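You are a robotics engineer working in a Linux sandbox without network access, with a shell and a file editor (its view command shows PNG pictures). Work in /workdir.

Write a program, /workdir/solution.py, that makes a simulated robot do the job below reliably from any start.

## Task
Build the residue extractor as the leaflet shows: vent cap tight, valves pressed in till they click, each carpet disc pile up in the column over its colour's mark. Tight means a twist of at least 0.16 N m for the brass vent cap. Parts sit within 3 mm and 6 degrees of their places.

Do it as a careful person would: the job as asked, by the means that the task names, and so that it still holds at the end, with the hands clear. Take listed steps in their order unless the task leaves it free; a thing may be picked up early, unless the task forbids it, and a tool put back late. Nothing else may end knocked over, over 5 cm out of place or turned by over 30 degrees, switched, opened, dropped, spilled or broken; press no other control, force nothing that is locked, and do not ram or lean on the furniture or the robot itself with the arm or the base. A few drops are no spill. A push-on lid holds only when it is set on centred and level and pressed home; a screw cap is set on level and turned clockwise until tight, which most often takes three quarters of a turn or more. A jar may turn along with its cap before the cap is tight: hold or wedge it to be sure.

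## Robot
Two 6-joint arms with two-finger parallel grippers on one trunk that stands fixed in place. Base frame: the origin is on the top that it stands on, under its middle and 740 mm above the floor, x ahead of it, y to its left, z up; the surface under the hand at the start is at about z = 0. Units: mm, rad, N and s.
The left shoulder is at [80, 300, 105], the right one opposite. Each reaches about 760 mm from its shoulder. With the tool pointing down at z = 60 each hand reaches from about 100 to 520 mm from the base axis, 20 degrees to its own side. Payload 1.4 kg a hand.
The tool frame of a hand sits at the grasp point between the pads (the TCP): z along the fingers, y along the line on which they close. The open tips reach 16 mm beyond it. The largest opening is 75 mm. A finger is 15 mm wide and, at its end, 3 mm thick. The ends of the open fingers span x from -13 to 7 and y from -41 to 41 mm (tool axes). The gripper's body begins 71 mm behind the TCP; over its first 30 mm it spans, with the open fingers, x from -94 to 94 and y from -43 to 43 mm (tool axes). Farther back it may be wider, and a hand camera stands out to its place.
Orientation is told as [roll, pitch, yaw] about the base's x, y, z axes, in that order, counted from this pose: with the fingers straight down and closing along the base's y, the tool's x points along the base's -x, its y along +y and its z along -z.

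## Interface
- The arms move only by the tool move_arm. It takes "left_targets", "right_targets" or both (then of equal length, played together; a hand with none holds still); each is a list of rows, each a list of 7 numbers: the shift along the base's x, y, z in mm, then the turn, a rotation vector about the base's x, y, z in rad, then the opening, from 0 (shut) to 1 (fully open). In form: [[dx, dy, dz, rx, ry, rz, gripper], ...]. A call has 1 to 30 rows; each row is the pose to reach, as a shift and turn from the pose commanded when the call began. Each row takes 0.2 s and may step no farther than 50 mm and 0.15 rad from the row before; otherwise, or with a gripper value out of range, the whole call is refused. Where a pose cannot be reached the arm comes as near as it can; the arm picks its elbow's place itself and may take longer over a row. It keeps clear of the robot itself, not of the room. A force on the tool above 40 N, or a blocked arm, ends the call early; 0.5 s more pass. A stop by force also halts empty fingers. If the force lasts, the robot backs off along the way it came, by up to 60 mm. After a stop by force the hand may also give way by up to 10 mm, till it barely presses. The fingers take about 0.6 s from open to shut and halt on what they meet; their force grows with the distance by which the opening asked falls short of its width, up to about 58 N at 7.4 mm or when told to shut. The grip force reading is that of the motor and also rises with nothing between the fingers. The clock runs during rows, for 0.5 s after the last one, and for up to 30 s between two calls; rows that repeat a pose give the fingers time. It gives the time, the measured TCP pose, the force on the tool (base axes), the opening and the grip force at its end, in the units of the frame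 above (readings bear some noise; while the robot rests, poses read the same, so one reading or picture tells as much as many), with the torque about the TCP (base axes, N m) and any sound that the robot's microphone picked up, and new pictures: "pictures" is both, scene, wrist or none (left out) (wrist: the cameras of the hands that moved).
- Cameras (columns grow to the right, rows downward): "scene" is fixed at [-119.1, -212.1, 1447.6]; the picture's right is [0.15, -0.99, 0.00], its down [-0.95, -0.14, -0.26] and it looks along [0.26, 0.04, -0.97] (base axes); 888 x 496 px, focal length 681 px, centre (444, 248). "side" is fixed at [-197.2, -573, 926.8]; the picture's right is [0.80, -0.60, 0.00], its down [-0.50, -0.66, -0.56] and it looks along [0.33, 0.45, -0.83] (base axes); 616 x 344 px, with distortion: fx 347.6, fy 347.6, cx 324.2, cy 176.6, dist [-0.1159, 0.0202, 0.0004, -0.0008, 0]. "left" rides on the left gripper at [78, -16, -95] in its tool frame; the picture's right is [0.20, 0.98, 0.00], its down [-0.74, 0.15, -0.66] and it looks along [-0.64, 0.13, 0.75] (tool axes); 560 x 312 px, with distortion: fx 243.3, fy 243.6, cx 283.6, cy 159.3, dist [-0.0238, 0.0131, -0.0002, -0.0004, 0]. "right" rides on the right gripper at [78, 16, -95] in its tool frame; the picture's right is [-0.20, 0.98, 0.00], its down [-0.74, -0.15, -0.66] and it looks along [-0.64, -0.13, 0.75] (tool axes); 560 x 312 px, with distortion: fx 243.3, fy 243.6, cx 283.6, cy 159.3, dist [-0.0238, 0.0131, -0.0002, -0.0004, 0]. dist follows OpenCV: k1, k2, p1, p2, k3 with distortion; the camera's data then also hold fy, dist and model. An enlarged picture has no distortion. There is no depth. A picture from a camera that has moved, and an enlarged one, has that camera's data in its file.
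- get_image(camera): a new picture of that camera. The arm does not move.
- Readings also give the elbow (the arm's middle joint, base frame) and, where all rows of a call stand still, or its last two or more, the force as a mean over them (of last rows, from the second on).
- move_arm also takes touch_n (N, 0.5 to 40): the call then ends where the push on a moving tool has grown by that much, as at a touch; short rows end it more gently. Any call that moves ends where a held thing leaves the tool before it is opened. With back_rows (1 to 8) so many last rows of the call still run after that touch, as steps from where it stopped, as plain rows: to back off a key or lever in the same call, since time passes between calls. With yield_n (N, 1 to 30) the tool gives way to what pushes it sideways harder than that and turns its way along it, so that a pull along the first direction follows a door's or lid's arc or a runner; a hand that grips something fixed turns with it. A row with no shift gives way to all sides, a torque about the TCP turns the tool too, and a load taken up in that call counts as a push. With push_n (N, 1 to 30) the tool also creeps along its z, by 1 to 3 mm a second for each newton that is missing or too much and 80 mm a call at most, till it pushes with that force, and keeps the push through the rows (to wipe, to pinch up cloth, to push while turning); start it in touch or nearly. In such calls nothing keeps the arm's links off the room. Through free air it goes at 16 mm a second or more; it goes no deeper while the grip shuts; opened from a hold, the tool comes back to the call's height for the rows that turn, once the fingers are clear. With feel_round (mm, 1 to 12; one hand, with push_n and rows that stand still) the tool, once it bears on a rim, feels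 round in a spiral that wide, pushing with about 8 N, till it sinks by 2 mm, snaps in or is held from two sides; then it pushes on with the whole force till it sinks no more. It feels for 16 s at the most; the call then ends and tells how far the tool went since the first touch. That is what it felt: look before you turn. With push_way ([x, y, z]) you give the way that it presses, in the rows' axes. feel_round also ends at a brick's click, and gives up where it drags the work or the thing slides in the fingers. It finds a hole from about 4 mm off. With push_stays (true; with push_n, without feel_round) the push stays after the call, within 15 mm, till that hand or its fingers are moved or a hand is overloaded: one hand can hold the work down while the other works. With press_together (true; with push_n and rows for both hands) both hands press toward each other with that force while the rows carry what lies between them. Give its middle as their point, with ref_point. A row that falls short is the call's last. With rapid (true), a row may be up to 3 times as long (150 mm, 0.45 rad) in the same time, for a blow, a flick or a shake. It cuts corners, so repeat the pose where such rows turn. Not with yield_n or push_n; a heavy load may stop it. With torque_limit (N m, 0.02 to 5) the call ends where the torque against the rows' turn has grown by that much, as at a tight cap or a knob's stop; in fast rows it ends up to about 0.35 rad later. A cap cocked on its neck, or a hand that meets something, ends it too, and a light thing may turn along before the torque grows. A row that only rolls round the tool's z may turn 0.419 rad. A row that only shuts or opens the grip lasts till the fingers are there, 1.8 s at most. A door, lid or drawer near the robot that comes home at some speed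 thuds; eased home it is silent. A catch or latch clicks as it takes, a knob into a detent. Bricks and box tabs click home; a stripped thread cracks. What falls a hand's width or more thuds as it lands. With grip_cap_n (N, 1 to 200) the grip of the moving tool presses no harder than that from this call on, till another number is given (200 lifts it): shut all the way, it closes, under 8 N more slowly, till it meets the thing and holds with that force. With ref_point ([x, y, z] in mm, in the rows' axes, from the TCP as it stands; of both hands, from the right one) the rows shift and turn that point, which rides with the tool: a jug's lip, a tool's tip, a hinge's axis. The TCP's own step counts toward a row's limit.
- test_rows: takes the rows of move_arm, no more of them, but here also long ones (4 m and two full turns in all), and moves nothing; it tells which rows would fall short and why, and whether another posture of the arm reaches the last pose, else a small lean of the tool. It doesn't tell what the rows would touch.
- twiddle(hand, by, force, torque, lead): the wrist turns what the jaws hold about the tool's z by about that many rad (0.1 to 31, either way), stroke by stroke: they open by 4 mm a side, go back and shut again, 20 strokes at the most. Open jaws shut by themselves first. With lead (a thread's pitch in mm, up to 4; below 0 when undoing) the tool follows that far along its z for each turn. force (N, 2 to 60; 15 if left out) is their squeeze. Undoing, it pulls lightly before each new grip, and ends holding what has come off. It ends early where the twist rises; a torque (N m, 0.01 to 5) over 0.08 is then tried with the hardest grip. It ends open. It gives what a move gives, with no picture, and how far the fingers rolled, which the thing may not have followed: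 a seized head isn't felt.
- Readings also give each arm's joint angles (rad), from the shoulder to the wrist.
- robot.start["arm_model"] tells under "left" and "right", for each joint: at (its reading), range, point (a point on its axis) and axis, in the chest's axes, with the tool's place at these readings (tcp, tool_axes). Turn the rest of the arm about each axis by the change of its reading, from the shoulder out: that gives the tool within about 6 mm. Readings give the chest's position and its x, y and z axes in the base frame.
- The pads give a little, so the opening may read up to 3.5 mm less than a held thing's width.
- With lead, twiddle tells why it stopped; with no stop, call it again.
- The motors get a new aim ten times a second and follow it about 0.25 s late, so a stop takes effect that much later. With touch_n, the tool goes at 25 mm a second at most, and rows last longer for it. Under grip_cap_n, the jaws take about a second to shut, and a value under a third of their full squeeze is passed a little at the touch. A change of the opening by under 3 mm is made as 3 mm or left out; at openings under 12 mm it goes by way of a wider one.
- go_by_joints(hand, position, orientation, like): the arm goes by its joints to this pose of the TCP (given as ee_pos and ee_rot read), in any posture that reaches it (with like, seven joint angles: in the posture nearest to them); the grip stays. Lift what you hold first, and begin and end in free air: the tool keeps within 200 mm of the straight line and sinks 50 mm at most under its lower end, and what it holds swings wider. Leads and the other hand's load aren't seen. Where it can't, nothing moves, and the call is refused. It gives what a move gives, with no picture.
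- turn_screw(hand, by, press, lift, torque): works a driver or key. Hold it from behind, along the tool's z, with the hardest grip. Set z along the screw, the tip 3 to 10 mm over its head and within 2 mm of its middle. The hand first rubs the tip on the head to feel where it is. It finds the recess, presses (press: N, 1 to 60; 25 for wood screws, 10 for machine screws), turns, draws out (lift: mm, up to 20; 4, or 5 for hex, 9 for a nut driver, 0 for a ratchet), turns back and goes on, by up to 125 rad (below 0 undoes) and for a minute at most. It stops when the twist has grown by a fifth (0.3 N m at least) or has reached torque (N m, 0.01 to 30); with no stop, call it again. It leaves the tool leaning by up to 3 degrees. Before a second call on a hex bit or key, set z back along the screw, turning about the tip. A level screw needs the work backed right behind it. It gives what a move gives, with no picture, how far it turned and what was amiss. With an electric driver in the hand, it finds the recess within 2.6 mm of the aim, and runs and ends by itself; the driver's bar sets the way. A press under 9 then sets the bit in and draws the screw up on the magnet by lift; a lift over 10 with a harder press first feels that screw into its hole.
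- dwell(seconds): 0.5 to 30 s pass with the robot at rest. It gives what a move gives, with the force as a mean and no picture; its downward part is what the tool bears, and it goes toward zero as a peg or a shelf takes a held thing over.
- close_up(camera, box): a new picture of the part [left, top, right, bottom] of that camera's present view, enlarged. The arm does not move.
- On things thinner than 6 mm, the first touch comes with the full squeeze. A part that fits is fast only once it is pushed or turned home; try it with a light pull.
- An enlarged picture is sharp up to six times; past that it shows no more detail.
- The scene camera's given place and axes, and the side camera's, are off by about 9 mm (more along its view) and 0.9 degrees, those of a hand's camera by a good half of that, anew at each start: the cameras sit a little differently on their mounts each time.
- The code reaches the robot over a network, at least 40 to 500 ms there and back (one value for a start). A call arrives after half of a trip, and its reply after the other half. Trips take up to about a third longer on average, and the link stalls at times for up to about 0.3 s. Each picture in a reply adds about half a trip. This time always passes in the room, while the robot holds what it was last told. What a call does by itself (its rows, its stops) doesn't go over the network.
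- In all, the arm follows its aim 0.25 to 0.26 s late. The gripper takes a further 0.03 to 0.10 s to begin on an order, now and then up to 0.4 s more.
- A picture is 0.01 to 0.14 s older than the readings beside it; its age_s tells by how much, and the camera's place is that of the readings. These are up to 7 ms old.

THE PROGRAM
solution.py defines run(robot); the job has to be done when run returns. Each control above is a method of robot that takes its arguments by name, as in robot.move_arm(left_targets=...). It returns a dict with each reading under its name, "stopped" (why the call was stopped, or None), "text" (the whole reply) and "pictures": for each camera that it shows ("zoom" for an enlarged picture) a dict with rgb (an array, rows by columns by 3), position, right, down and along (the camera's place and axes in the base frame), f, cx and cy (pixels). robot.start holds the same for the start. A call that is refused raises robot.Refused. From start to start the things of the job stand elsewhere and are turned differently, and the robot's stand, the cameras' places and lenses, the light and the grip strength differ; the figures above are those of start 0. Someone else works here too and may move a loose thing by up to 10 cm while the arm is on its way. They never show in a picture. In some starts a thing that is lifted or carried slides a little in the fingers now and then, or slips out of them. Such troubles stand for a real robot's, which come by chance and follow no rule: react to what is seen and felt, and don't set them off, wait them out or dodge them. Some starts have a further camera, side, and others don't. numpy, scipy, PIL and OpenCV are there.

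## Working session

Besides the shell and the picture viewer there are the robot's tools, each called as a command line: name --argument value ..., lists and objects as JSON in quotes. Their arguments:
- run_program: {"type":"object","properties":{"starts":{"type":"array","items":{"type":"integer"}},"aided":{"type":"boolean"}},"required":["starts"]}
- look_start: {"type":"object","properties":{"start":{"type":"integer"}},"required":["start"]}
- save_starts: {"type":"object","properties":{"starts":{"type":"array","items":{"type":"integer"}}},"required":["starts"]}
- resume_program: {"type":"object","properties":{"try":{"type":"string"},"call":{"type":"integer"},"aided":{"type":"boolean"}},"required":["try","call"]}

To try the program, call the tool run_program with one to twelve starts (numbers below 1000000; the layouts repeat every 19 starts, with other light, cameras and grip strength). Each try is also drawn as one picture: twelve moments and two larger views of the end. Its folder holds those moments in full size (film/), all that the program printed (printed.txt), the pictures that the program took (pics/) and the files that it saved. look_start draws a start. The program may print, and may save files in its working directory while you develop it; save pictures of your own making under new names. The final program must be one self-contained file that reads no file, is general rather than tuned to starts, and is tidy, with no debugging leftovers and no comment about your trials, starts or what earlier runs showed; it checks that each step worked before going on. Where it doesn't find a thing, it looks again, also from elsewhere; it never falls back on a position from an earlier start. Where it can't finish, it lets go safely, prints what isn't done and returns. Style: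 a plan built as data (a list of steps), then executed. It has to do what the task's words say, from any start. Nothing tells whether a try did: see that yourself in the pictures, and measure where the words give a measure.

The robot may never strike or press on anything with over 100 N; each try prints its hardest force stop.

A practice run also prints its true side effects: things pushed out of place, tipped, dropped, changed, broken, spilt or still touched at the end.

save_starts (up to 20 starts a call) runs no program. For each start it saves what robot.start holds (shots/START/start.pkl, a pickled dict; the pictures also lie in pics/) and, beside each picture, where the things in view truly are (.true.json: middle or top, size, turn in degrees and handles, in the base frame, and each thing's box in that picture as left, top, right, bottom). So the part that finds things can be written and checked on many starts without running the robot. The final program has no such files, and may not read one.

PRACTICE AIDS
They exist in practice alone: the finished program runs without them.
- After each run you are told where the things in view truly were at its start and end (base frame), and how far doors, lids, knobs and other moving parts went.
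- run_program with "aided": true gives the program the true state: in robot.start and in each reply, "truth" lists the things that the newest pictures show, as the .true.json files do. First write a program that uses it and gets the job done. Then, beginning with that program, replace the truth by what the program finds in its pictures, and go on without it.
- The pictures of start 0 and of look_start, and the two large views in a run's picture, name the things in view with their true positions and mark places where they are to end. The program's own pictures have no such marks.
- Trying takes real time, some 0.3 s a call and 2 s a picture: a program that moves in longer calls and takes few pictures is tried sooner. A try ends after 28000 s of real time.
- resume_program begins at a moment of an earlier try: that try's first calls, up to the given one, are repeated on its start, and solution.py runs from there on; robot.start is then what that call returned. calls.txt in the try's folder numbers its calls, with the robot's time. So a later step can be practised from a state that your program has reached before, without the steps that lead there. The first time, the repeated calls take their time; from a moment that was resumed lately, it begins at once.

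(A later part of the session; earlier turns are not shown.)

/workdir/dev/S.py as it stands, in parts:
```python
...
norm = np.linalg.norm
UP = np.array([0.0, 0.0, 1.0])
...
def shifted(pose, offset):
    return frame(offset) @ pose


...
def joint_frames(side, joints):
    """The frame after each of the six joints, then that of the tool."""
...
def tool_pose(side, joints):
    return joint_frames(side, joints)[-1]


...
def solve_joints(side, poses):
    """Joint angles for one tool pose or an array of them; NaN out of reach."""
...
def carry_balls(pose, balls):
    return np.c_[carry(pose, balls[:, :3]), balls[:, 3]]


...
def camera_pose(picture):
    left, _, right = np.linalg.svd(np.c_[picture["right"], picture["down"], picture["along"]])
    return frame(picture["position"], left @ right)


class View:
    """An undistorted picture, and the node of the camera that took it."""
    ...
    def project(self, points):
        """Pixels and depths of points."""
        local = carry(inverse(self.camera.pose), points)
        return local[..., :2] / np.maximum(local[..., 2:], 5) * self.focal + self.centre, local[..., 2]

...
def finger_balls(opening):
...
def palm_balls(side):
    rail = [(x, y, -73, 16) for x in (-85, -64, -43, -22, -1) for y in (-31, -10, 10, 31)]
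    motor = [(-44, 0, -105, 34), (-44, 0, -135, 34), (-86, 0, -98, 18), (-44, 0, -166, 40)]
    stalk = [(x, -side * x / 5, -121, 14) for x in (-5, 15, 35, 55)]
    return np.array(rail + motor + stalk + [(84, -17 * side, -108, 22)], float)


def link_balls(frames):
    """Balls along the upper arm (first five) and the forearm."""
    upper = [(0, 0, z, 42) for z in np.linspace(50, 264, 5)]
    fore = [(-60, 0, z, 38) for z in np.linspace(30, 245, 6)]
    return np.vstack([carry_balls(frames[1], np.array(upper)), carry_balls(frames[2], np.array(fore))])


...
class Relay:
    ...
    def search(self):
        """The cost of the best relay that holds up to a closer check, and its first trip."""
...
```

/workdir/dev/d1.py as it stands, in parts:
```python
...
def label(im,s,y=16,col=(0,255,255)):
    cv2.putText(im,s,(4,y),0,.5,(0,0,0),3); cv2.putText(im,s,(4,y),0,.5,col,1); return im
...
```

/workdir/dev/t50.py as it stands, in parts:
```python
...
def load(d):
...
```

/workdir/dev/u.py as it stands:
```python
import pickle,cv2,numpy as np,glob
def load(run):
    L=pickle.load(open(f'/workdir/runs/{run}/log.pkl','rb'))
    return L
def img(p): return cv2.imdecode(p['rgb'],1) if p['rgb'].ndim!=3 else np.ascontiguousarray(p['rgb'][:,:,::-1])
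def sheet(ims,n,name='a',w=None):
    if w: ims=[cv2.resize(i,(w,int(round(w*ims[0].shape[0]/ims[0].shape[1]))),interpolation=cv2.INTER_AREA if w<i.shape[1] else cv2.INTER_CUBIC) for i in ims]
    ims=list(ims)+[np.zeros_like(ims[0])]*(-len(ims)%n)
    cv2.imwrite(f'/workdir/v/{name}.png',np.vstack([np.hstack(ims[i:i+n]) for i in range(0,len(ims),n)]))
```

```bash
cd /workdir/dev; cat > t61.py <<'E'
from d1 import *
from scipy.optimize import least_squares
B,G=pickle.load(open('gb2.pkl','rb'))
def groups(q):
    fr=joint_frames(-1,q); P=palm_balls(-1)
    return [carry_balls(fr[-1],finger_balls(41)),carry_balls(fr[-1],P[:20]),carry_balls(fr[-1],P[20:24]),carry_balls(fr[-1],P[24:]),link_balls(fr)[5:]]
D=[]
for s,x,y,T,sh in B:
    q=solve_joints(-1,shifted(T,UP*sh))
    if np.isfinite(q).all(): D.append((s,x,y,T[2,3]+sh,groups(q),q))
post=[d for d in D if math.hypot(d[1],d[2])<math.hypot(d[1]-60,d[2]+300)-130]
print(len(post))
def dist(b,p):
    x0,z0,z1=p; c=np.c_[np.full(len(b),x0),np.zeros(len(b)),np.clip(b[:,2],z0,z1)]
    return norm(b[:,:3]-c,axis=1)-b[:,3]
def res(p): return np.array([min(dist(g,p[:3]).min()-m for g,m in zip(d[4],p[3:])) for d in post])
for z1 in (100,200,300):
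    r=least_squares(res,[0,0,z1,45,45,45,45,45],loss='soft_l1',f_scale=3,diff_step=None,x_scale=10); e=res(r.x)
    print(r.x.round(1),np.percentile(e,[0,10,50,90,100]).round(1))
for d,x in zip(post,e):
    if abs(x)>12: print(d[:3],round(d[3]),round(x),[round(dist(g,r.x[:3]).min()) for g in d[4]])
E
python t61.py
```

```text
335
[-19.3  31.9 139.1  49.   56.2  29.4  32.1  38.3] [-38.8 -18.1  -0.2  28.4  81.7]
[ -18.5 -221.1  156.8   43.9   52.9   45.7 -175.5  115.1] [-82.8 -25.4   0.1  30.4  59.6]
[ -18.4  -59.6  156.2   44.3   52.8  -74.6 -243.1  115.4] [-83.1 -25.3   0.1  30.3  59.6]
(0, -40, 60) 159 14 [58, 71, 106, 77, 210]
(0, -40, 80) 162 32 [78, 85, 120, 72, 212]
(0, -20, 60) 111 -20 [43, 32, 67, 41, 165]
(0, -20, 100) 160 41 [89, 94, 130, 65, 208]
(0, 0, 60) 64 -30 [36, 22, 46, 14, 120]
(0, 0, 100) 119 16 [77, 69, 105, 28, 181]
(0, 20, -80) 208 40 [85, 129, 146, 191, 276]
(0, 20, 60) 56 -29 [37, 24, 51, 26, 116]
(0, 20, 80) 29 -16 [57, 44, 59, 23, 99]
(0, 40, 60) 59 -19 [45, 34, 62, 42, 125]
(0, 40, 80) 25 -13 [63, 51, 67, 34, 103]
(0, 40, 120) 35 13 [102, 89, 103, 26, 128]
(0, 60, -60) 91 -14 [35, 39, 68, 115, 172]
(0, 60, -40) 100 -12 [36, 40, 66, 107, 174]
(0, 60, 40) 80 -16 [45, 36, 69, 68, 148]
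(0, 80, 160) 34 35 [155, 142, 154, 71, 150]
(0, 100, -40) 16 12 [80, 76, 89, 119, 128]
(0, 100, -20) 29 15 [77, 73, 87, 111, 131]
(0, 100, 0) 38 18 [74, 70, 87, 104, 134]
(0, 100, 20) 32 13 [75, 70, 89, 98, 128]
(0, 100, 160) 45 48 [165, 153, 168, 84, 164]
(0, 120, 160) 40 54 [177, 164, 179, 98, 170]
(0, 140, 160) 21 54 [190, 177, 188, 113, 170]
(1, -40, 100) 56 -15 [47, 38, 54, 59, 107]
(1, -40, 120) 14 -35 [67, 57, 56, 76, 81]
(1, -20, 0) 148 -29 [16, 49, 72, 99, 198]
(1, -20, 100) 64 -16 [47, 37, 61, 60, 119]
(1, -20, 120) 21 -25 [67, 57, 63, 76, 91]
(1, 0, -20) 171 -35 [9, 79, 105, 124, 229]
(1, 0, 80) 104 -26 [36, 27, 68, 69, 157]
(1, 0, 120) 23 -17 [71, 61, 71, 76, 99]
(1, 20, -40) 139 -12 [32, 62, 101, 98, 213]
(1, 20, -20) 110 -18 [28, 34, 76, 65, 181]
(1, 20, 60) 121 -15 [39, 38, 80, 72, 177]
(1, 20, 80) 87 -14 [49, 39, 74, 58, 148]
(1, 20, 160) 57 30 [114, 104, 121, 120, 146]
(1, 40, -80) 56 21 [74, 74, 113, 80, 178]
(1, 40, 0) 196 15 [59, 111, 143, 129, 259]
(1, 40, 40) 186 13 [58, 96, 134, 121, 244]
(1, 40, 160) 64 42 [122, 111, 132, 125, 158]
(1, 60, -40) 54 16 [73, 68, 106, 30, 165]
(1, 60, -20) 109 17 [71, 70, 108, 47, 197]
(1, 60, 0) 149 29 [74, 88, 123, 80, 224]
(1, 60, 20) 166 27 [71, 95, 132, 97, 235]
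(1, 60, 160) 65 51 [131, 121, 143, 128, 166]
(1, 80, -20) 70 32 [93, 85, 116, 15, 178]
(1, 80, 0) 108 33 [92, 86, 119, 40, 199]
(1, 80, 20) 105 31 [90, 83, 116, 39, 192]
(1, 80, 40) 25 18 [89, 81, 103, 14, 133]
(1, 80, 160) 65 60 [142, 132, 155, 132, 175]
(1, 100, -20) 25 47 [114, 105, 133, 17, 162]
(1, 100, 0) 57 50 [110, 103, 128, 13, 174]
(1, 100, 20) 29 37 [108, 100, 123, 17, 152]
(2, -40, 120) 195 54 [98, 109, 139, 161, 227]
(2, -40, 140) 159 45 [95, 98, 124, 148, 200]
(2, -20, 120) 144 17 [68, 70, 96, 124, 189]
(2, -20, 140) 102 21 [83, 74, 88, 112, 155]
(2, 0, 140) 40 -15 [81, 72, 64, 97, 100]
(2, 20, 120) 35 -30 [61, 51, 43, 83, 86]
(2, 40, 120) 26 -35 [62, 52, 43, 91, 80]
(2, 60, -60) 160 14 [58, 80, 107, 154, 230]
(2, 60, -40) 185 22 [66, 95, 116, 164, 245]
(2, 60, -20) 185 19 [63, 90, 109, 157, 238]
(2, 60, 20) 190 14 [58, 85, 106, 154, 234]
(2, 60, 40) 198 19 [64, 89, 114, 161, 239]
(2, 60, 80) 208 40 [85, 103, 132, 177, 247]
(2, 60, 100) 67 -17 [45, 36, 48, 91, 115]
(2, 60, 120) 24 -32 [65, 56, 49, 102, 84]
(2, 80, -60) 109 -15 [31, 38, 74, 132, 188]
(2, 80, -40) 124 -20 [25, 37, 68, 129, 191]
(2, 80, -20) 112 -31 [14, 21, 47, 113, 173]
(2, 80, 0) 120 -30 [26, 23, 45, 112, 173]
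(2, 80, 20) 144 -18 [26, 40, 65, 126, 192]
(2, 80, 40) 155 -13 [31, 46, 78, 134, 200]
(2, 80, 100) 61 -12 [51, 41, 58, 104, 115]
(2, 80, 120) 20 -28 [70, 60, 58, 115, 88]
(2, 100, -40) 61 -29 [33, 24, 42, 117, 142]
(2, 100, -20) 54 -33 [33, 20, 26, 107, 127]
(2, 100, 0) 77 -36 [36, 17, 18, 106, 139]
(2, 100, 20) 94 -38 [26, 15, 27, 109, 149]
(2, 100, 40) 112 -35 [24, 18, 46, 118, 163]
(2, 100, 60) 122 -23 [32, 29, 63, 127, 172]
(2, 100, 80) 94 -19 [46, 34, 60, 119, 148]
(2, 100, 160) 58 25 [117, 106, 114, 158, 141]
(2, 120, -20) 32 -14 [56, 39, 38, 122, 117]
(2, 120, 0) 48 -18 [48, 35, 32, 117, 122]
(2, 120, 20) 67 -21 [42, 31, 33, 117, 132]
(2, 120, 40) 70 -22 [43, 31, 40, 118, 133]
(2, 120, 60) 72 -16 [50, 37, 53, 122, 134]
(2, 120, 100) 19 -16 [76, 64, 72, 133, 99]
(2, 120, 160) 35 18 [127, 116, 117, 170, 133]
(2, 140, 160) 15 16 [138, 127, 127, 184, 131]
(3, -40, -40) 183 -17 [27, 97, 122, 150, 248]
(3, -40, 100) 181 16 [82, 69, 99, 23, 179]
(3, -20, -40) 119 -21 [23, 64, 79, 123, 209]
(3, -20, 100) 137 -18 [54, 34, 59, 16, 139]
(3, 0, -80) 72 22 [67, 75, 96, 160, 225]
(3, 0, -40) 65 -17 [29, 36, 59, 121, 186]
(3, 0, 100) 105 -29 [48, 24, 38, 19, 113]
(3, 0, 120) 186 28 [91, 81, 114, 20, 183]
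(3, 0, 140) 196 49 [113, 101, 132, 24, 190]
(3, 0, 160) 190 59 [127, 112, 138, 24, 183]
(3, 20, -80) 72 21 [65, 78, 102, 165, 229]
(3, 20, -40) 65 -20 [24, 38, 66, 127, 190]
(3, 20, 80) 115 -44 [30, 9, 44, 43, 135]
(3, 20, 100) 101 -26 [50, 27, 43, 30, 114]
(3, 20, 140) 158 26 [96, 79, 106, 12, 156]
(3, 20, 160) 148 30 [113, 93, 109, 18, 145]
(3, 40, -80) 108 30 [75, 96, 124, 173, 247]
(3, 40, 80) 65 -31 [39, 21, 33, 51, 102]
(3, 40, 100) 96 -17 [57, 36, 52, 39, 115]
(3, 60, -60) 71 13 [57, 68, 104, 157, 216]
(3, 60, 40) 133 -14 [36, 39, 77, 93, 178]
(3, 60, 60) 125 -19 [41, 34, 70, 76, 161]
(3, 60, 80) 64 -16 [52, 37, 49, 62, 107]
(3, 60, 100) 58 -22 [67, 48, 48, 50, 93]
(3, 80, -60) 71 26 [71, 79, 115, 163, 218]
(3, 80, -40) 71 15 [62, 68, 100, 147, 201]
(3, 80, 80) 29 -20 [67, 53, 56, 71, 95]
(3, 80, 100) 54 -17 [80, 63, 60, 61, 98]
(3, 80, 120) 56 -23 [95, 76, 62, 55, 92]
(3, 80, 140) 58 -27 [112, 91, 68, 53, 89]
(3, 80, 160) 59 -27 [129, 107, 77, 57, 88]
(3, 100, -40) 70 30 [81, 83, 112, 154, 203]
(3, 100, -20) 23 21 [77, 73, 99, 140, 171]
(3, 100, 0) 45 18 [74, 70, 90, 127, 162]
(3, 100, 20) 44 15 [71, 68, 83, 115, 147]
(3, 100, 40) 64 13 [71, 66, 79, 105, 143]
(3, 100, 80) 22 -15 [84, 70, 70, 81, 100]
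(3, 120, 20) 22 29 [89, 85, 99, 125, 145]
(3, 120, 40) 22 16 [89, 83, 95, 112, 131]
(4, -20, -80) 116 14 [58, 118, 135, 178, 265]
(4, -20, -40) 114 -22 [23, 82, 97, 140, 228]
(4, 0, -80) 127 24 [68, 129, 142, 183, 274]
(4, 20, -80) 127 25 [69, 132, 147, 188, 278]
(4, 20, 100) 172 -21 [50, 32, 65, 22, 143]
(4, 20, 120) 209 20 [89, 72, 101, 12, 159]
(4, 20, 160) 163 -13 [102, 77, 67, 24, 102]
(4, 40, -80) 127 30 [74, 133, 152, 192, 281]
(4, 40, -60) 127 13 [57, 113, 134, 173, 262]
(4, 40, 80) 181 -13 [49, 40, 81, 45, 166]
(4, 40, 100) 161 -20 [52, 33, 65, 33, 140]
(4, 40, 140) 178 12 [92, 70, 87, 27, 128]
(4, 60, -60) 127 26 [71, 116, 140, 174, 263]
(4, 60, -40) 102 16 [60, 92, 118, 156, 238]
(4, 60, 60) 152 -18 [38, 35, 73, 69, 167]
(4, 60, 80) 115 -20 [45, 32, 50, 55, 135]
(4, 60, 100) 144 -12 [59, 41, 64, 45, 134]
(4, 60, 160) 118 -33 [111, 86, 53, 48, 82]
(4, 80, -60) 127 43 [87, 120, 145, 176, 262]
(4, 80, 0) 81 13 [59, 66, 94, 123, 199]
(4, 80, 140) 114 -18 [103, 80, 62, 55, 97]
(4, 80, 160) 112 -30 [120, 96, 62, 61, 86]
(4, 100, 20) 52 16 [71, 69, 93, 112, 180]
(4, 100, 40) 85 13 [70, 66, 84, 99, 166]
(4, 100, 80) 44 13 [78, 65, 75, 77, 130]
(4, 120, 20) 41 33 [89, 85, 106, 119, 181]
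(4, 120, 40) 42 30 [87, 82, 98, 107, 165]
(4, 120, 60) 41 28 [89, 80, 93, 96, 149]
(5, -40, 160) 59 -77 [92, 70, 25, 54, 39]
(5, -20, 140) 59 -60 [72, 50, 28, 32, 55]
(5, -20, 160) 20 -83 [92, 70, 35, 52, 32]
(5, 0, -40) 174 -14 [31, 102, 125, 148, 247]
(5, 0, -20) 161 -30 [14, 79, 105, 125, 225]
(5, 0, 0) 195 -27 [18, 86, 115, 135, 234]
(5, 0, 20) 206 -14 [30, 80, 114, 133, 230]
(5, 0, 40) 185 -18 [26, 53, 91, 107, 203]
(5, 0, 140) 60 -49 [76, 55, 42, 32, 66]
(5, 20, -40) 112 -12 [32, 77, 116, 113, 222]
(5, 20, -20) 98 -16 [28, 58, 100, 91, 200]
(5, 20, 0) 145 -12 [32, 64, 97, 93, 208]
(5, 20, 40) 141 -12 [36, 41, 77, 64, 178]
(5, 20, 120) 202 24 [82, 77, 115, 115, 187]
(5, 20, 140) 56 -41 [83, 63, 55, 34, 74]
(5, 40, 60) 207 28 [72, 81, 125, 112, 219]
(5, 40, 120) 60 -20 [78, 61, 69, 16, 95]
(5, 40, 160) 40 -42 [109, 89, 73, 56, 73]
(5, 60, -40) 28 29 [73, 95, 139, 92, 210]
(5, 60, -20) 23 27 [71, 82, 125, 72, 194]
(5, 60, 20) 86 13 [71, 65, 103, 33, 176]
(5, 60, 60) 171 20 [74, 73, 114, 74, 198]
(5, 60, 80) 199 33 [87, 86, 129, 101, 209]
(5, 60, 100) 156 17 [81, 69, 106, 62, 169]
(5, 60, 160) 40 -31 [119, 99, 86, 62, 85]
(5, 80, 40) 77 28 [89, 81, 111, 9, 165]
(5, 80, 60) 144 28 [88, 81, 116, 48, 186]
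(5, 80, 80) 149 28 [90, 80, 116, 53, 179]
(5, 80, 100) 99 25 [96, 82, 105, 18, 140]
(5, 80, 160) 40 -19 [131, 111, 100, 68, 96]
(5, 100, 20) 18 47 [108, 100, 132, 28, 173]
(5, 100, 40) 50 45 [106, 98, 126, 13, 164]
(5, 100, 60) 103 43 [105, 96, 122, 16, 170]
(5, 100, 80) 91 38 [107, 96, 120, 13, 154]
(5, 100, 100) 44 12 [112, 98, 113, 22, 128]
(5, 120, 40) 38 52 [122, 114, 140, 25, 168]
(5, 120, 60) 59 45 [122, 112, 137, 21, 160]
(5, 120, 80) 34 29 [124, 112, 131, 26, 145]
(5, 120, 100) 24 18 [129, 114, 126, 37, 134]
(5, 140, 40) 25 57 [139, 130, 155, 39, 173]
(5, 140, 60) 23 46 [139, 128, 149, 39, 161]
(5, 140, 80) 14 36 [141, 128, 144, 44, 151]
```

```bash
cd /workdir/dev; cat > t62.py <<'E'
from d1 import *
import re
from scipy.spatial import cKDTree
Q=[]
for s in range(6):
    for x,y,qs,t in pickle.load(open(f'/workdir/runs/021_start{s}/probe.pkl','rb')):
        if t.startswith('every'): Q+=list(qs[7:]); continue
        m=re.search(r'\(row (\d+): ([^;]*);',t)
        if m: Q+=list(qs[7:max(7,int(m[1])-2)])
print(len(Q))
P=palm_balls(-1); sets={'fing':finger_balls(41)[::3],'rail':P[:20],'motor':P[20:24],'cam':P[24:]}
T=np.array([tool_pose(-1,q) for q in Q])
ims=[]
for name,b in sets.items():
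    c=(np.einsum('nij,kj->nki',T[:,:3,:3],b[:,:3])+T[:,None,:3,3]).reshape(-1,3); r=np.tile(b[:,3],len(T)); row=[]
    for z in (20,60,100,140,180,230,280):
        im=np.zeros((260,260,3),np.uint8); rr=r**2-(c[:,2]-z)**2
        for p,q in zip(c[rr>0],np.sqrt(rr[rr>0])): cv2.circle(im,(int(130-p[1]*.8),int(150-p[0]*.8)),int(q*.8+1.5),(200,200,200),-1)
        for R in (30,60,90): cv2.circle(im,(130,150),int(R*.8),(0,0,255),1)
        label(im,f'{name} {z}'); row.append(im)
    ims.append(np.hstack(row))
cv2.imwrite('/workdir/v/a.png',np.vstack(ims))
E
python t62.py
```

```text
25940
```

View /workdir/v/a.png

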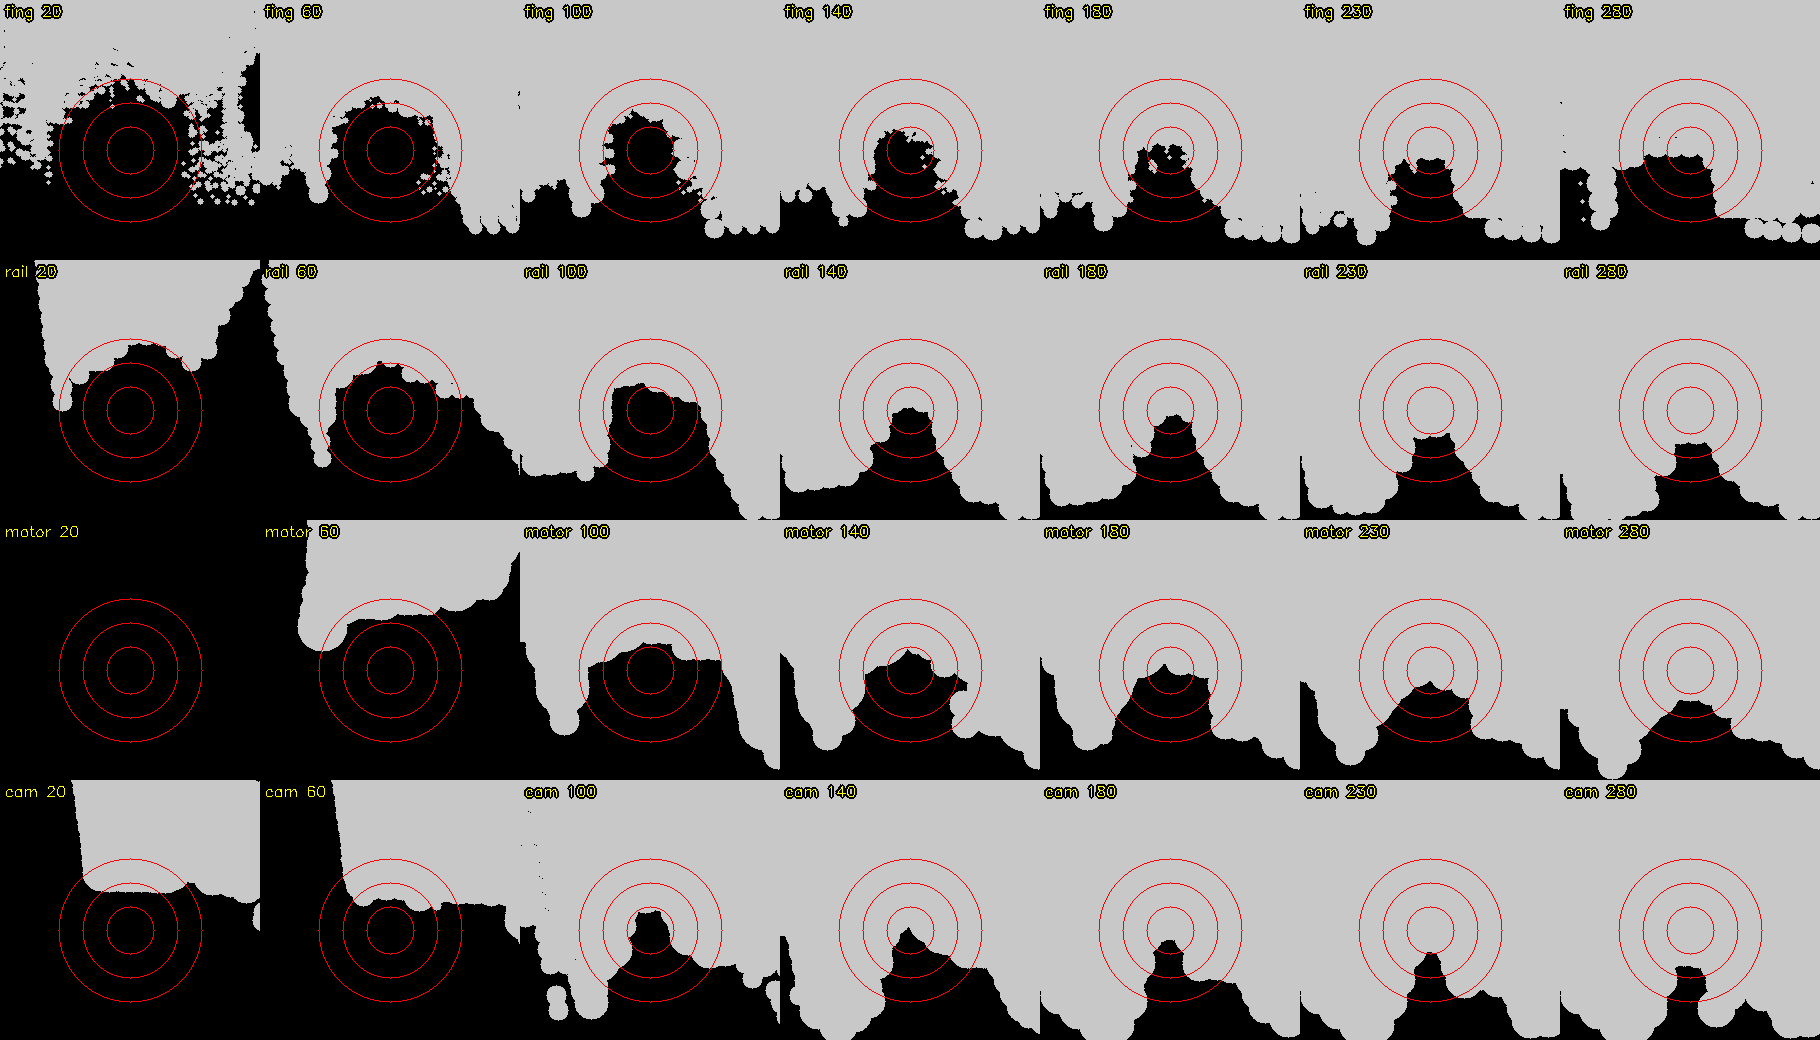

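```bash
cd /workdir/dev; cat > t63.py <<'E'
from d1 import *
ims=[]
for s,cam in ((0,'scene'),(0,'side'),(3,'scene'),(5,'scene'),(7,'side'),(8,'scene')):
    st=pickle.load(open(f'/workdir/shots/{s}/start.pkl','rb'))
    if cam not in st['pictures']: cam='scene'
    p=st['pictures'][cam]; v=View(p,SimpleNamespace(pose=camera_pose(p)))
    im=np.ascontiguousarray(v.image[:,:,::-1])
    for z in (0,100,200,300,400,500,600):
        a=np.arange(0,6.3,.1); px=v.project(np.c_[30*np.cos(a),30*np.sin(a),a*0+z])[0]
        cv2.polylines(im,[px.round().astype(int)],True,(0,0,255) if z%200 else (0,255,0),1)
    ims.append(cv2.resize(im,(888,496)))
sheet(ims,2,'a',w=888)
E
python t63.py
```

```text
(no output)
```

View /workdir/v/a.png

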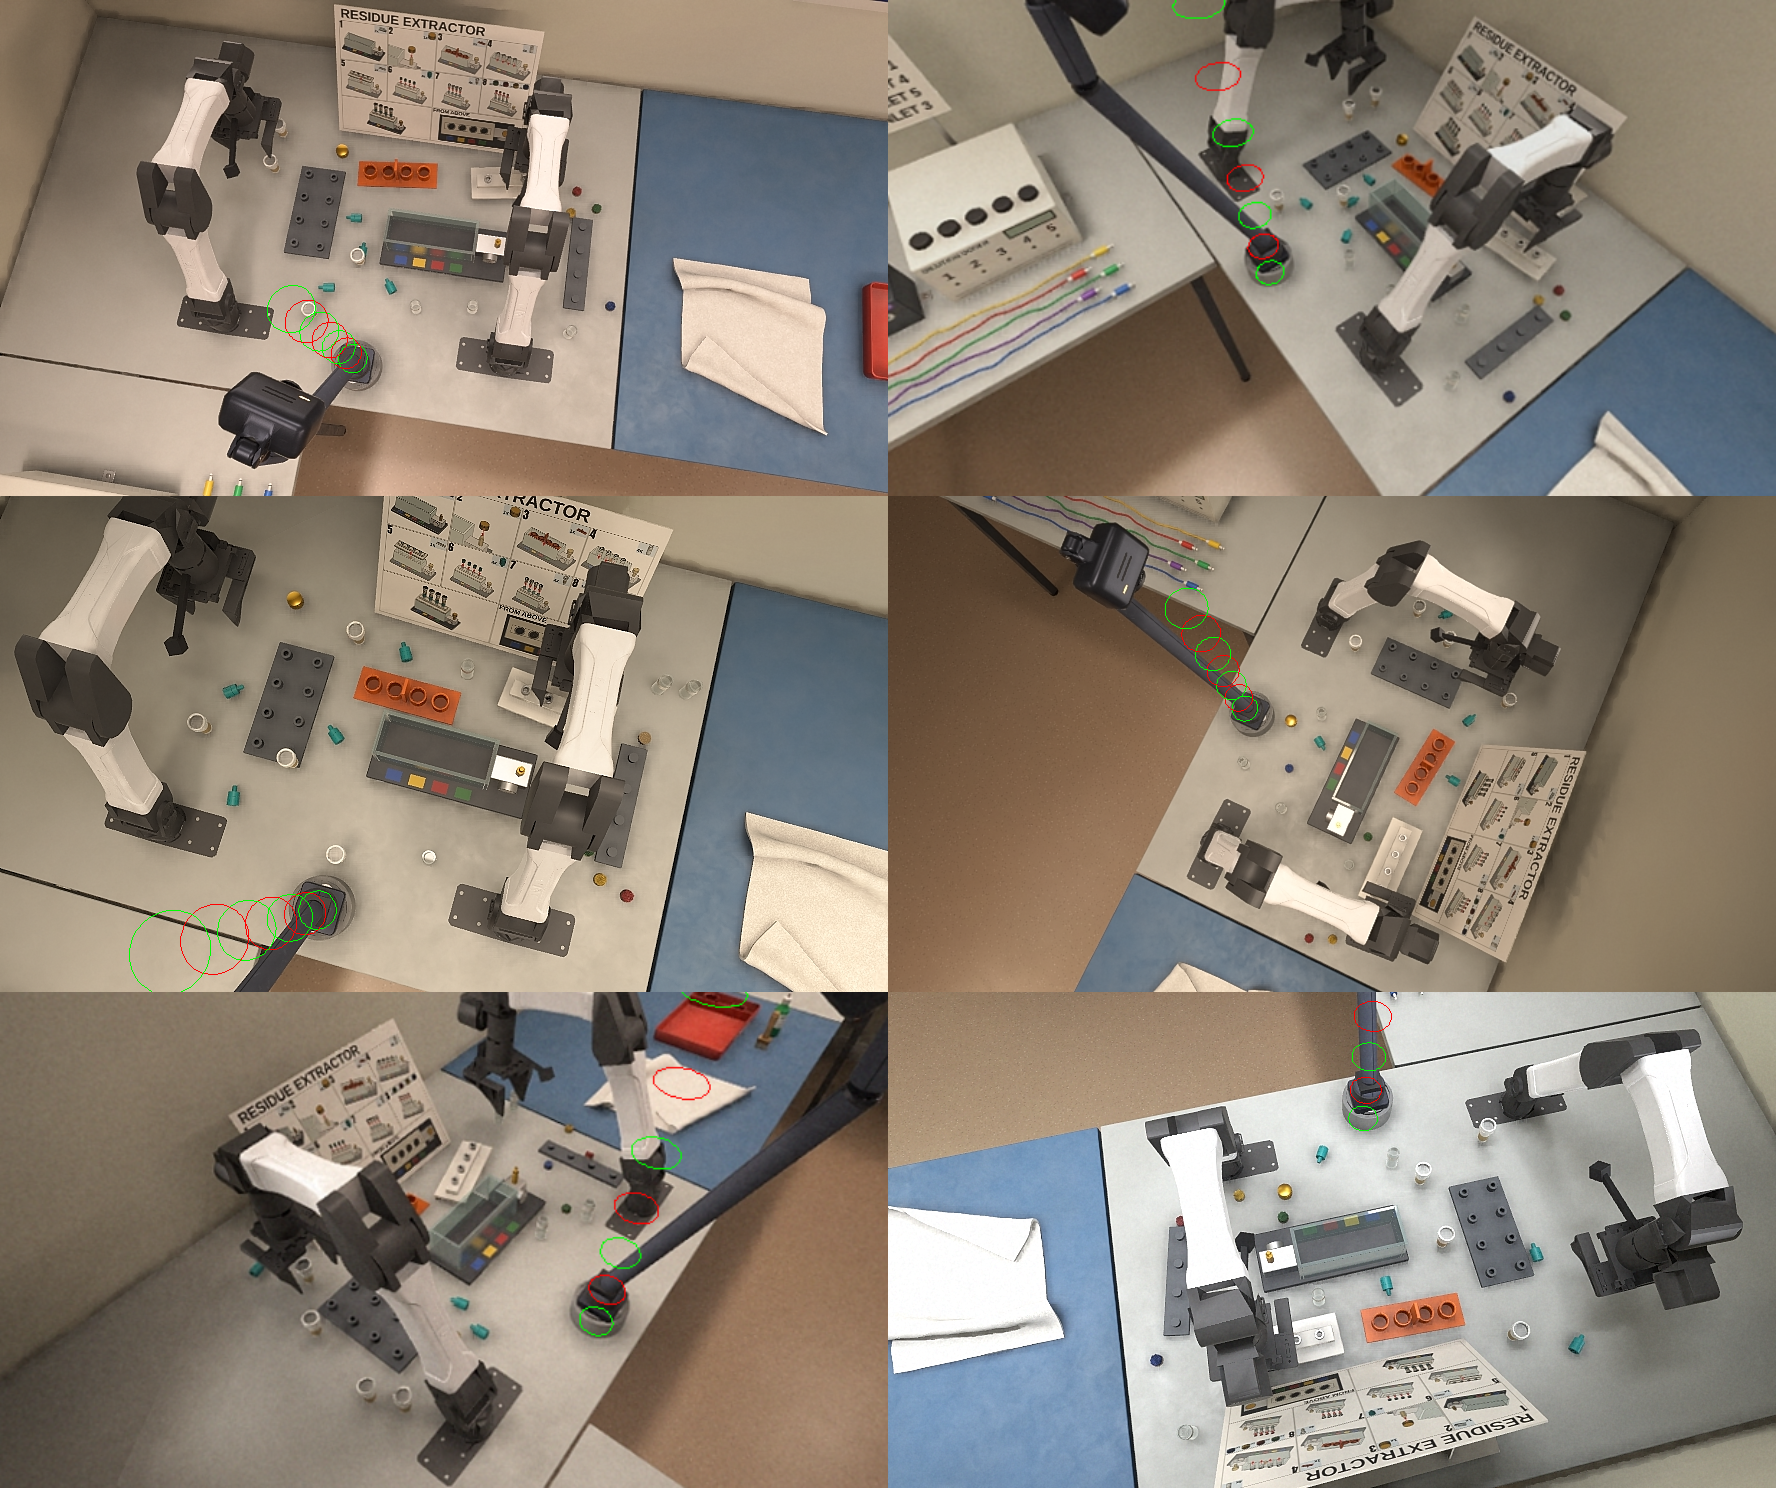

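```bash
cd /workdir/dev; cat > t64.py <<'E'
from d1 import *
from scipy.optimize import least_squares
B,G=pickle.load(open('gb2.pkl','rb'))
def groups(q):
    fr=joint_frames(-1,q); P=palm_balls(-1)
    return [carry_balls(fr[-1],finger_balls(41)),carry_balls(fr[-1],P[:20]),carry_balls(fr[-1],P[20:24]),carry_balls(fr[-1],P[24:]),link_balls(fr)[5:]]
D=[]
for s,x,y,T,sh in B:
    q=solve_joints(-1,shifted(T,UP*sh))
    if np.isfinite(q).all(): D.append((s,x,y,T[2,3]+sh,groups(q),q))
post=[d for d in D if -50<d[2]<130 or (d[0]<3 and -100<d[2]<130)]
def cyl(b,R,H):
    r=np.hypot(b[:,0],b[:,1])-R; h=b[:,2]-H
    return np.hypot(np.maximum(r,0),np.maximum(h,0))+np.minimum(np.maximum(r,h),0)-b[:,3]
def dist(b,p):
    R,H,z0,a,Rp=p; u=np.array([-np.sin(a),0,np.cos(a)]); d=b[:,:3]-[0,0,z0]; t=np.clip(d@u,-z0,900)
    return np.minimum(cyl(b,R,H),norm(d-t[:,None]*u,axis=1)-Rp-b[:,3])
def res(p): return np.array([min(dist(g,p[:5]).min()-m for g,m in zip(d[4],[*p[5:8],0,0])) for d in post])
for H in (30,60):
    r=least_squares(res,[55,H,90,.35,30,15,15,5],loss='soft_l1',f_scale=3,x_scale=[10,10,10,.1,10,10,10,10]); e=res(r.x)
    print(len(post),r.x.round(2),np.percentile(e,[0,10,50,90,100]).round(1))
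for s in range(6): print(s,np.percentile([x for d,x in zip(post,e) if d[0]==s],[0,10,50,90,100]).round())
ims=[]
for s,cam in ((0,'side'),(7,'side')):
    st=pickle.load(open(f'/workdir/shots/{s}/start.pkl','rb'))
    p=st['pictures'][cam]; v=View(p,SimpleNamespace(pose=camera_pose(p)))
    im=np.ascontiguousarray(v.image[:,:,::-1])
    for z,R in ((0,47),(30,47),(60,47),(100,22),(200,22),(300,22),(400,22),(500,22),(600,22)):
        a=np.arange(0,6.3,.1); px=v.project(np.c_[R*np.cos(a)-.42*max(0,z-80),R*np.sin(a),a*0+z])[0]
        cv2.polylines(im,[px.round().astype(int)],True,(0,0,255) if z%200 else (0,255,0),1)
    ims.append(cv2.resize(im,(888,496)))
sheet(ims,2,'a',w=888)
E
python t64.py
```

```text
272 [60.52 31.96 99.84  0.39 17.9  17.34 -4.8  12.66] [-25.  -10.8   0.3   6.4  18.7]
272 [60.42 32.17 99.84  0.39 17.82 17.32 -5.35 12.69] [-24.9 -10.7   0.4   6.4  18.8]
0 [-12.  -6.   1.   5.   9.]
1 [-25. -17.  -1.   6.   9.]
2 [-18. -11.  -2.   7.  19.]
3 [-17.  -5.   2.   7.  16.]
4 [-17.  -4.   4.   9.  12.]
5 [-23. -15.  -5.   3.   7.]
```

View /workdir/v/a.png

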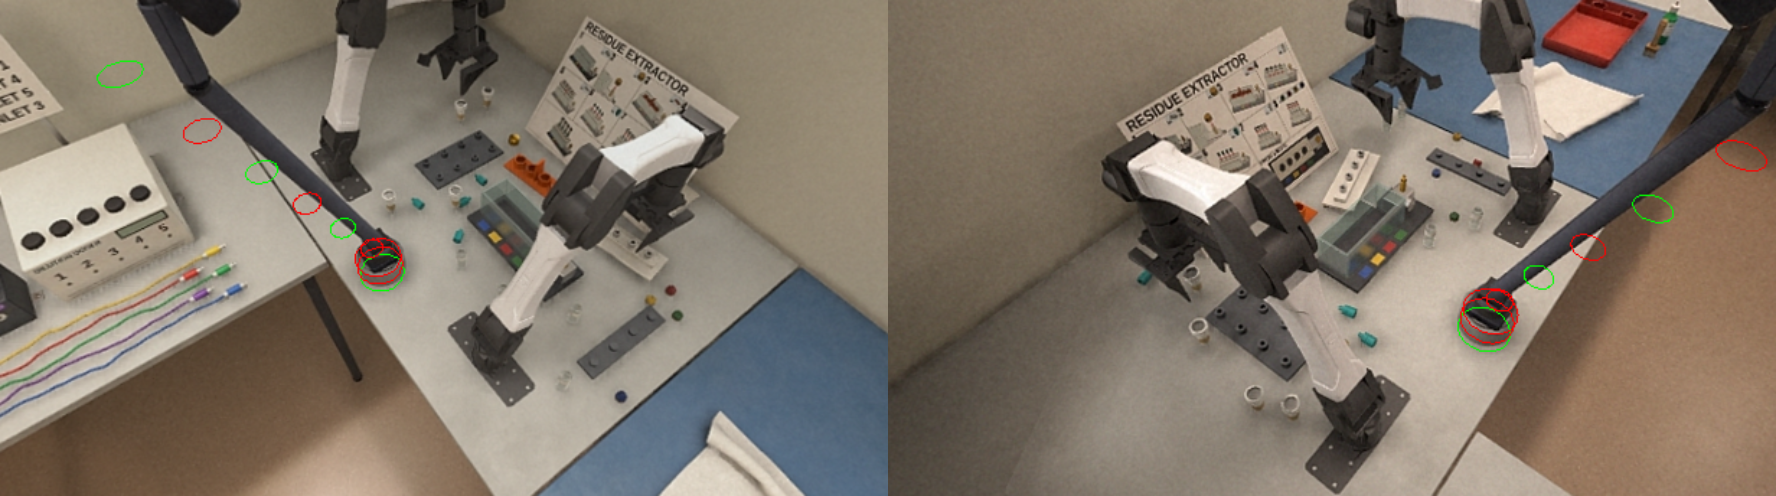

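```bash
cd /workdir; grep -n -B14 "slid too far" runs/019_start221/out.txt | cut -c1-190 | head -40;  grep -n -B14 "slid too far" runs/019_start222/out.txt | cut -c1-190 | head -20; sed -n 1,45p src/p6_search.py; sed -n '/^class Node/,$p' src/p4_vision.py
```

```text
309-[170 281s]   watchers left <Seat> <Stance> -> [left right]
310-[171 281s]       fit left lid m 0.57/0.59 n 241 sur 2 1.2px [ 1.2  0.9  1.4 -0.2 -0.1  0.3]
311-[171 281s]       fit left strip m 0.68/0.71 n 197 sur 6 0.8px [ 0.8 -0.4  1.1 -0.2  0.4  0.4]
312-[171 281s]       fit left leaflet m 0.79/0.86 WIDE n 346 sur 4 1.3px [-6.2  2.3  3.9  0.6 -0.6  1.3]
313-[172 281s]       NOFIT right rack m 0.38/0.40 n 228 sur 14 0.6px [ 1.  -6.6 -7.9 -0.7  0.6 -0.6]
314-[172 281s]       fit right lid m 0.46/0.49 n 233 sur 6 0.7px [-2.  -3.3 -3.7 -0.2  0.6 -0.3]
315-[172 281s]       fit right base m 0.51/0.62 WIDE n 370 sur 4 0.9px [ 5.1  1.5 -5.3 -0.5 -0.2 -1.2]
316-[172 281s]       fit right strip m 0.63/0.67 n 212 sur 5 0.9px [ 1.1  0.9  0.2  0.2 -0.2 -0.4]
317-[172 281s]       fit right leaflet m 0.63/0.79 WIDE n 125 sur 6 0.5px [ 9.4  0.4  0.4 -1.  -0.4 -3.2]
318-[174 281s]       fit left base m 0.48/0.62 WIDE n 373 sur 5 7.5px [-8.1  1.   3.4  0.6 -0.8  2.3]
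319-[174 281s]       fit left cap m 0.52/0.52 n 126 sur 0 3.3px [-0.  -0.2 -0.6  2.   1.2 -0. ]
320-[174 281s]       fit right base m 0.56/0.57 n 238 sur 6 2.8px [ 2.7  1.   0.4  0.3  0.2 -1.1]
321-[174 281s]       fit right cap m 0.05/0.77 WIDE n 34 sur 3 3.2px [-1.7  6.   3.2  0.7 -0.8 -0. ]
322-[174 281s]     placing cap aside 2.67 lean 1.70 depth -10.61 seen [base cap]
323:[174 281s]   TROUBLE the cap has slid too far in the fingers
394-[299 340s]   watchers right <Seat> <Stance> -> [right left]
395-[300 340s]       fit right base m 0.65/0.66 n 442 sur 3 1.3px [-1.3 -0.6 -1.8 -0.3  0.4  0. ]
396-[300 340s]       fit right rack m 0.44/0.45 n 227 sur 1 0.7px [-0.1  0.1 -0.3 -0.1  0.   0.1]
397-[300 340s]       fit right lid m 0.62/0.63 n 242 sur 2 0.9px [ 0.5  0.5  0.8 -0.1 -0.2  0.2]
398-[300 340s]       NOFIT right plate m 0.34/0.36 n 127 sur 1 0.7px [ 0.3 -0.5 -0.5 -0.  -0.  -0.1]
399-[300 340s]       fit right strip m 0.67/0.68 n 220 sur 4 1.4px [ 2.5  0.7  0.5 -0.  -0.1 -0.2]
400-[301 340s]       fit left base m 0.51/0.54 n 347 sur 6 1.6px [-1.3  0.8  0.1 -0.1  0.6  0.3]
401-[301 340s]       fit left strip m 0.71/0.72 n 129 sur 1 0.6px [-0.  -0.3  0.5 -0.1  0.1  0.2]
402-[301 340s]       fit left foot m 0.80/0.80 n 31 sur 0 0.6px [ 0.1 -0.2 -0.  -0.   0.  -0. ]
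403-[303 340s]       fit right base m 0.60/0.62 n 294 sur 3 2.5px [-0.5 -0.4 -0.2 -0.  -0.  -0. ]
404-[303 340s]       fit right cap m 0.49/0.49 n 139 sur 0 3.6px [ 0.1  0.   0.2 -0.1 -0.3  0. ]
405-[303 340s]       fit left base m 0.53/0.56 n 250 sur 6 5.2px [ 0.1 -0.3 -0.3 -0.2  0.3 -0.1]
406-[303 340s]       fit left cap m 0.71/0.74 n 100 sur 4 3.3px [-0.1 -0.1  0.9 -0.7 -0.3  0. ]
407-[303 340s]     placing cap aside 3.81 lean 0.12 depth -11.85 seen [base cap]
408:[303 340s]   TROUBLE the cap has slid too far in the fingers
# --------------------------------------------------------- searching a picture

RESTING_TILTS = {"valve": (90, 0, 180), "column": (0, 82, 180), "vial": (0, 90),
                 "disc": (0, 180, 90), "cap": (0, 180, 90)}
COLOURFUL = ("valve", "disc", "cap")
SPOTS = np.array([(x, y, 0.0) for x in range(-20, 800, 20) for y in range(-940, 760, 20)
                  if math.hypot(x - 60, abs(y) - 300) < 720])


def resting(kind, tilt, yaw=0.0):
    """The pose of a part that rests on the table with its middle over the origin."""
    shape, pose = SHAPES[kind], turn(2, yaw) @ turn(1, math.radians(tilt))
    x, y, _ = carry(pose, shape.middle)
    return shifted(pose, (-x, -y, -carry(pose, shape.wires[:, :3])[:, 2].min()))


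def overhead(view, spots, height, grain):
    """The view as if its camera looked straight down: a shift on the table is one in it."""
    low, high = spots[:, :2].min(0), spots[:, :2].max(0)
    size = ((high - low) / grain).astype(int) + 1
    flat = np.mgrid[:size[0], :size[1]].T * grain * [1, -1] + [low[0], high[1]]
    pixels, depths = view.project(np.dstack([flat, np.full(flat.shape[:2], height)]))
    source = cv2.GaussianBlur(view.image, (0, 0), 0.4 * grain * view.scale(spots.mean(0)))
    centre = (view.eye[:2] - flat[0, 0]) * [1, -1] / grain + 0.5
    top = View({"rgb": sample(source, pixels), "f": (view.eye[2] - height) / grain, "cx": centre[0], "cy": centre[1]},
               SimpleNamespace(pose=frame(view.eye, np.diag([1.0, -1.0, -1.0]))))
    top.level(1)[1][~view.inside(pixels) | (depths < 20)] = 0
    return top


def busy_spots(view, spots, kind):
    """Those of the spots near which the picture has edges and, if the part has them, colours."""
    image, ways, _ = view.level(2)
    sign = norm(ways, axis=2) > 0.5
    if kind in COLOURFUL:
        balanced = image / view.camera.white + 1
        sign &= np.ptp(balanced, axis=2) > 0.17 * balanced.max(2)
    size = 2 * int(8 * view.scale(spots.mean(0))) + 1
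    share = cv2.blur(sign.astype(np.float32), (size, size))
    return spots[sample(share, view.project(spots + UP * 10)[0][None] / 2)[0] > 0.02]


def likely_poses(view, kind, spots):
    """Resting poses near the spots, those first at which the part's edges match best."""
    shape, found = SHAPES[kind], []
class Node:
    """An uncertain pose, given relative to a parent node or to the base frame."""

    def __init__(self, estimator, pose, sigmas, parent=None, middle=(0, 0, 0)):
        self.estimator, self.middle = estimator, middle
        self.slot = estimator.enrol(self, 6)
        self.put(pose, sigmas, parent)

    def put(self, pose, sigmas, parent=None):
        """Starts afresh from a pose; the sigmas are along the parent's axes."""
        self.parent, self.sigmas = parent, sigmas
        self.local = inverse(parent.pose) @ pose if parent else pose
        self.estimator.fade(self.slot, sigmas)

    @property
    def pose(self):
        return self.parent.pose @ self.local if self.parent else self.local

    @property
    def centre(self):
        return carry(self.pose, self.middle)

    def twists(self, point):
        if self.parent:
            slopes, axes = self.parent.twists(point), self.parent.pose[:3, :3]
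        else:
            slopes, axes = np.zeros((6, len(self.estimator.covariance))), np.eye(3)
        slopes[:, self.slot] = np.block([[axes, cross_matrix(self.centre - point) @ axes],
                                         [np.zeros((3, 3)), axes]])
        return slopes

    def correct(self, twist):
        self.local = nudged(self.local, twist, carry(self.local, self.middle))


class Wrist:
    """The tool of an arm: its joint readings plus a model of their errors.

    The error of a joint is a sum of five terms: an offset, two that vary with
    the angle, the backlash, and a remainder that is forgotten as the arm moves.
    """

    USUAL = np.array([0.0, 0.4, 1.5, 1.0, 0.0, 0.0])
    SIGMAS = np.radians(np.outer([1.4, 1.3, 0.7, 0.05, 0.16], np.ones(6))).ravel()
    BACKLASH = math.radians(0.12)

    def __init__(self, estimator, side, joints):
        self.estimator, self.side, self.joints = estimator, side, joints
        self.play, self.weights = np.zeros(6), np.outer([0, 0, 0, -self.BACKLASH, 0], np.ones(6))
        self.slot = estimator.enrol(self, 30)
        estimator.fade(self.slot, self.SIGMAS)
        self.correct(np.zeros(30))

    def terms(self, joints):
        away = joints - self.USUAL
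        return np.array([np.ones(6), np.sin(away), 1 - np.cos(away), self.play, np.ones(6)])

    def error_at(self, joints):
        return (self.weights * self.terms(joints)).sum(0)

    def reading_for(self, angles):
        return angles - self.error_at(angles - self.error_at(angles))

    def read(self, joints):
        moved = joints - self.joints
        moved[np.abs(moved) < 0.0004] = 0
        keep = np.ones((5, 6))
        keep[4] = np.exp(-np.sqrt(np.abs(moved) / 0.15 + np.abs(moved).sum() / 3))
        self.estimator.fade(self.slot, self.SIGMAS, keep.ravel())
        self.joints, self.play = joints, np.clip(self.play + moved / self.BACKLASH / 2, -1, 1)
        self.correct((self.weights * (keep - 1)).ravel())

    def loosen(self):
        self.estimator.loosen(self.slot, self.SIGMAS * np.repeat([0, 0, 0, 0, 1.5], 6))

    def twists(self, point):
        slopes = np.zeros((6, len(self.estimator.covariance)))
        twists = joint_twists(self.side, self.angles, point)
        slopes[:, self.slot] = np.tile(twists, 5) * self.terms(self.joints).ravel()
        return slopes

    def correct(self, errors):
        self.weights = self.weights + errors.reshape(5, 6)
        self.angles = self.joints + self.error_at(self.joints)
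        self.pose = tool_pose(self.side, self.angles)
```

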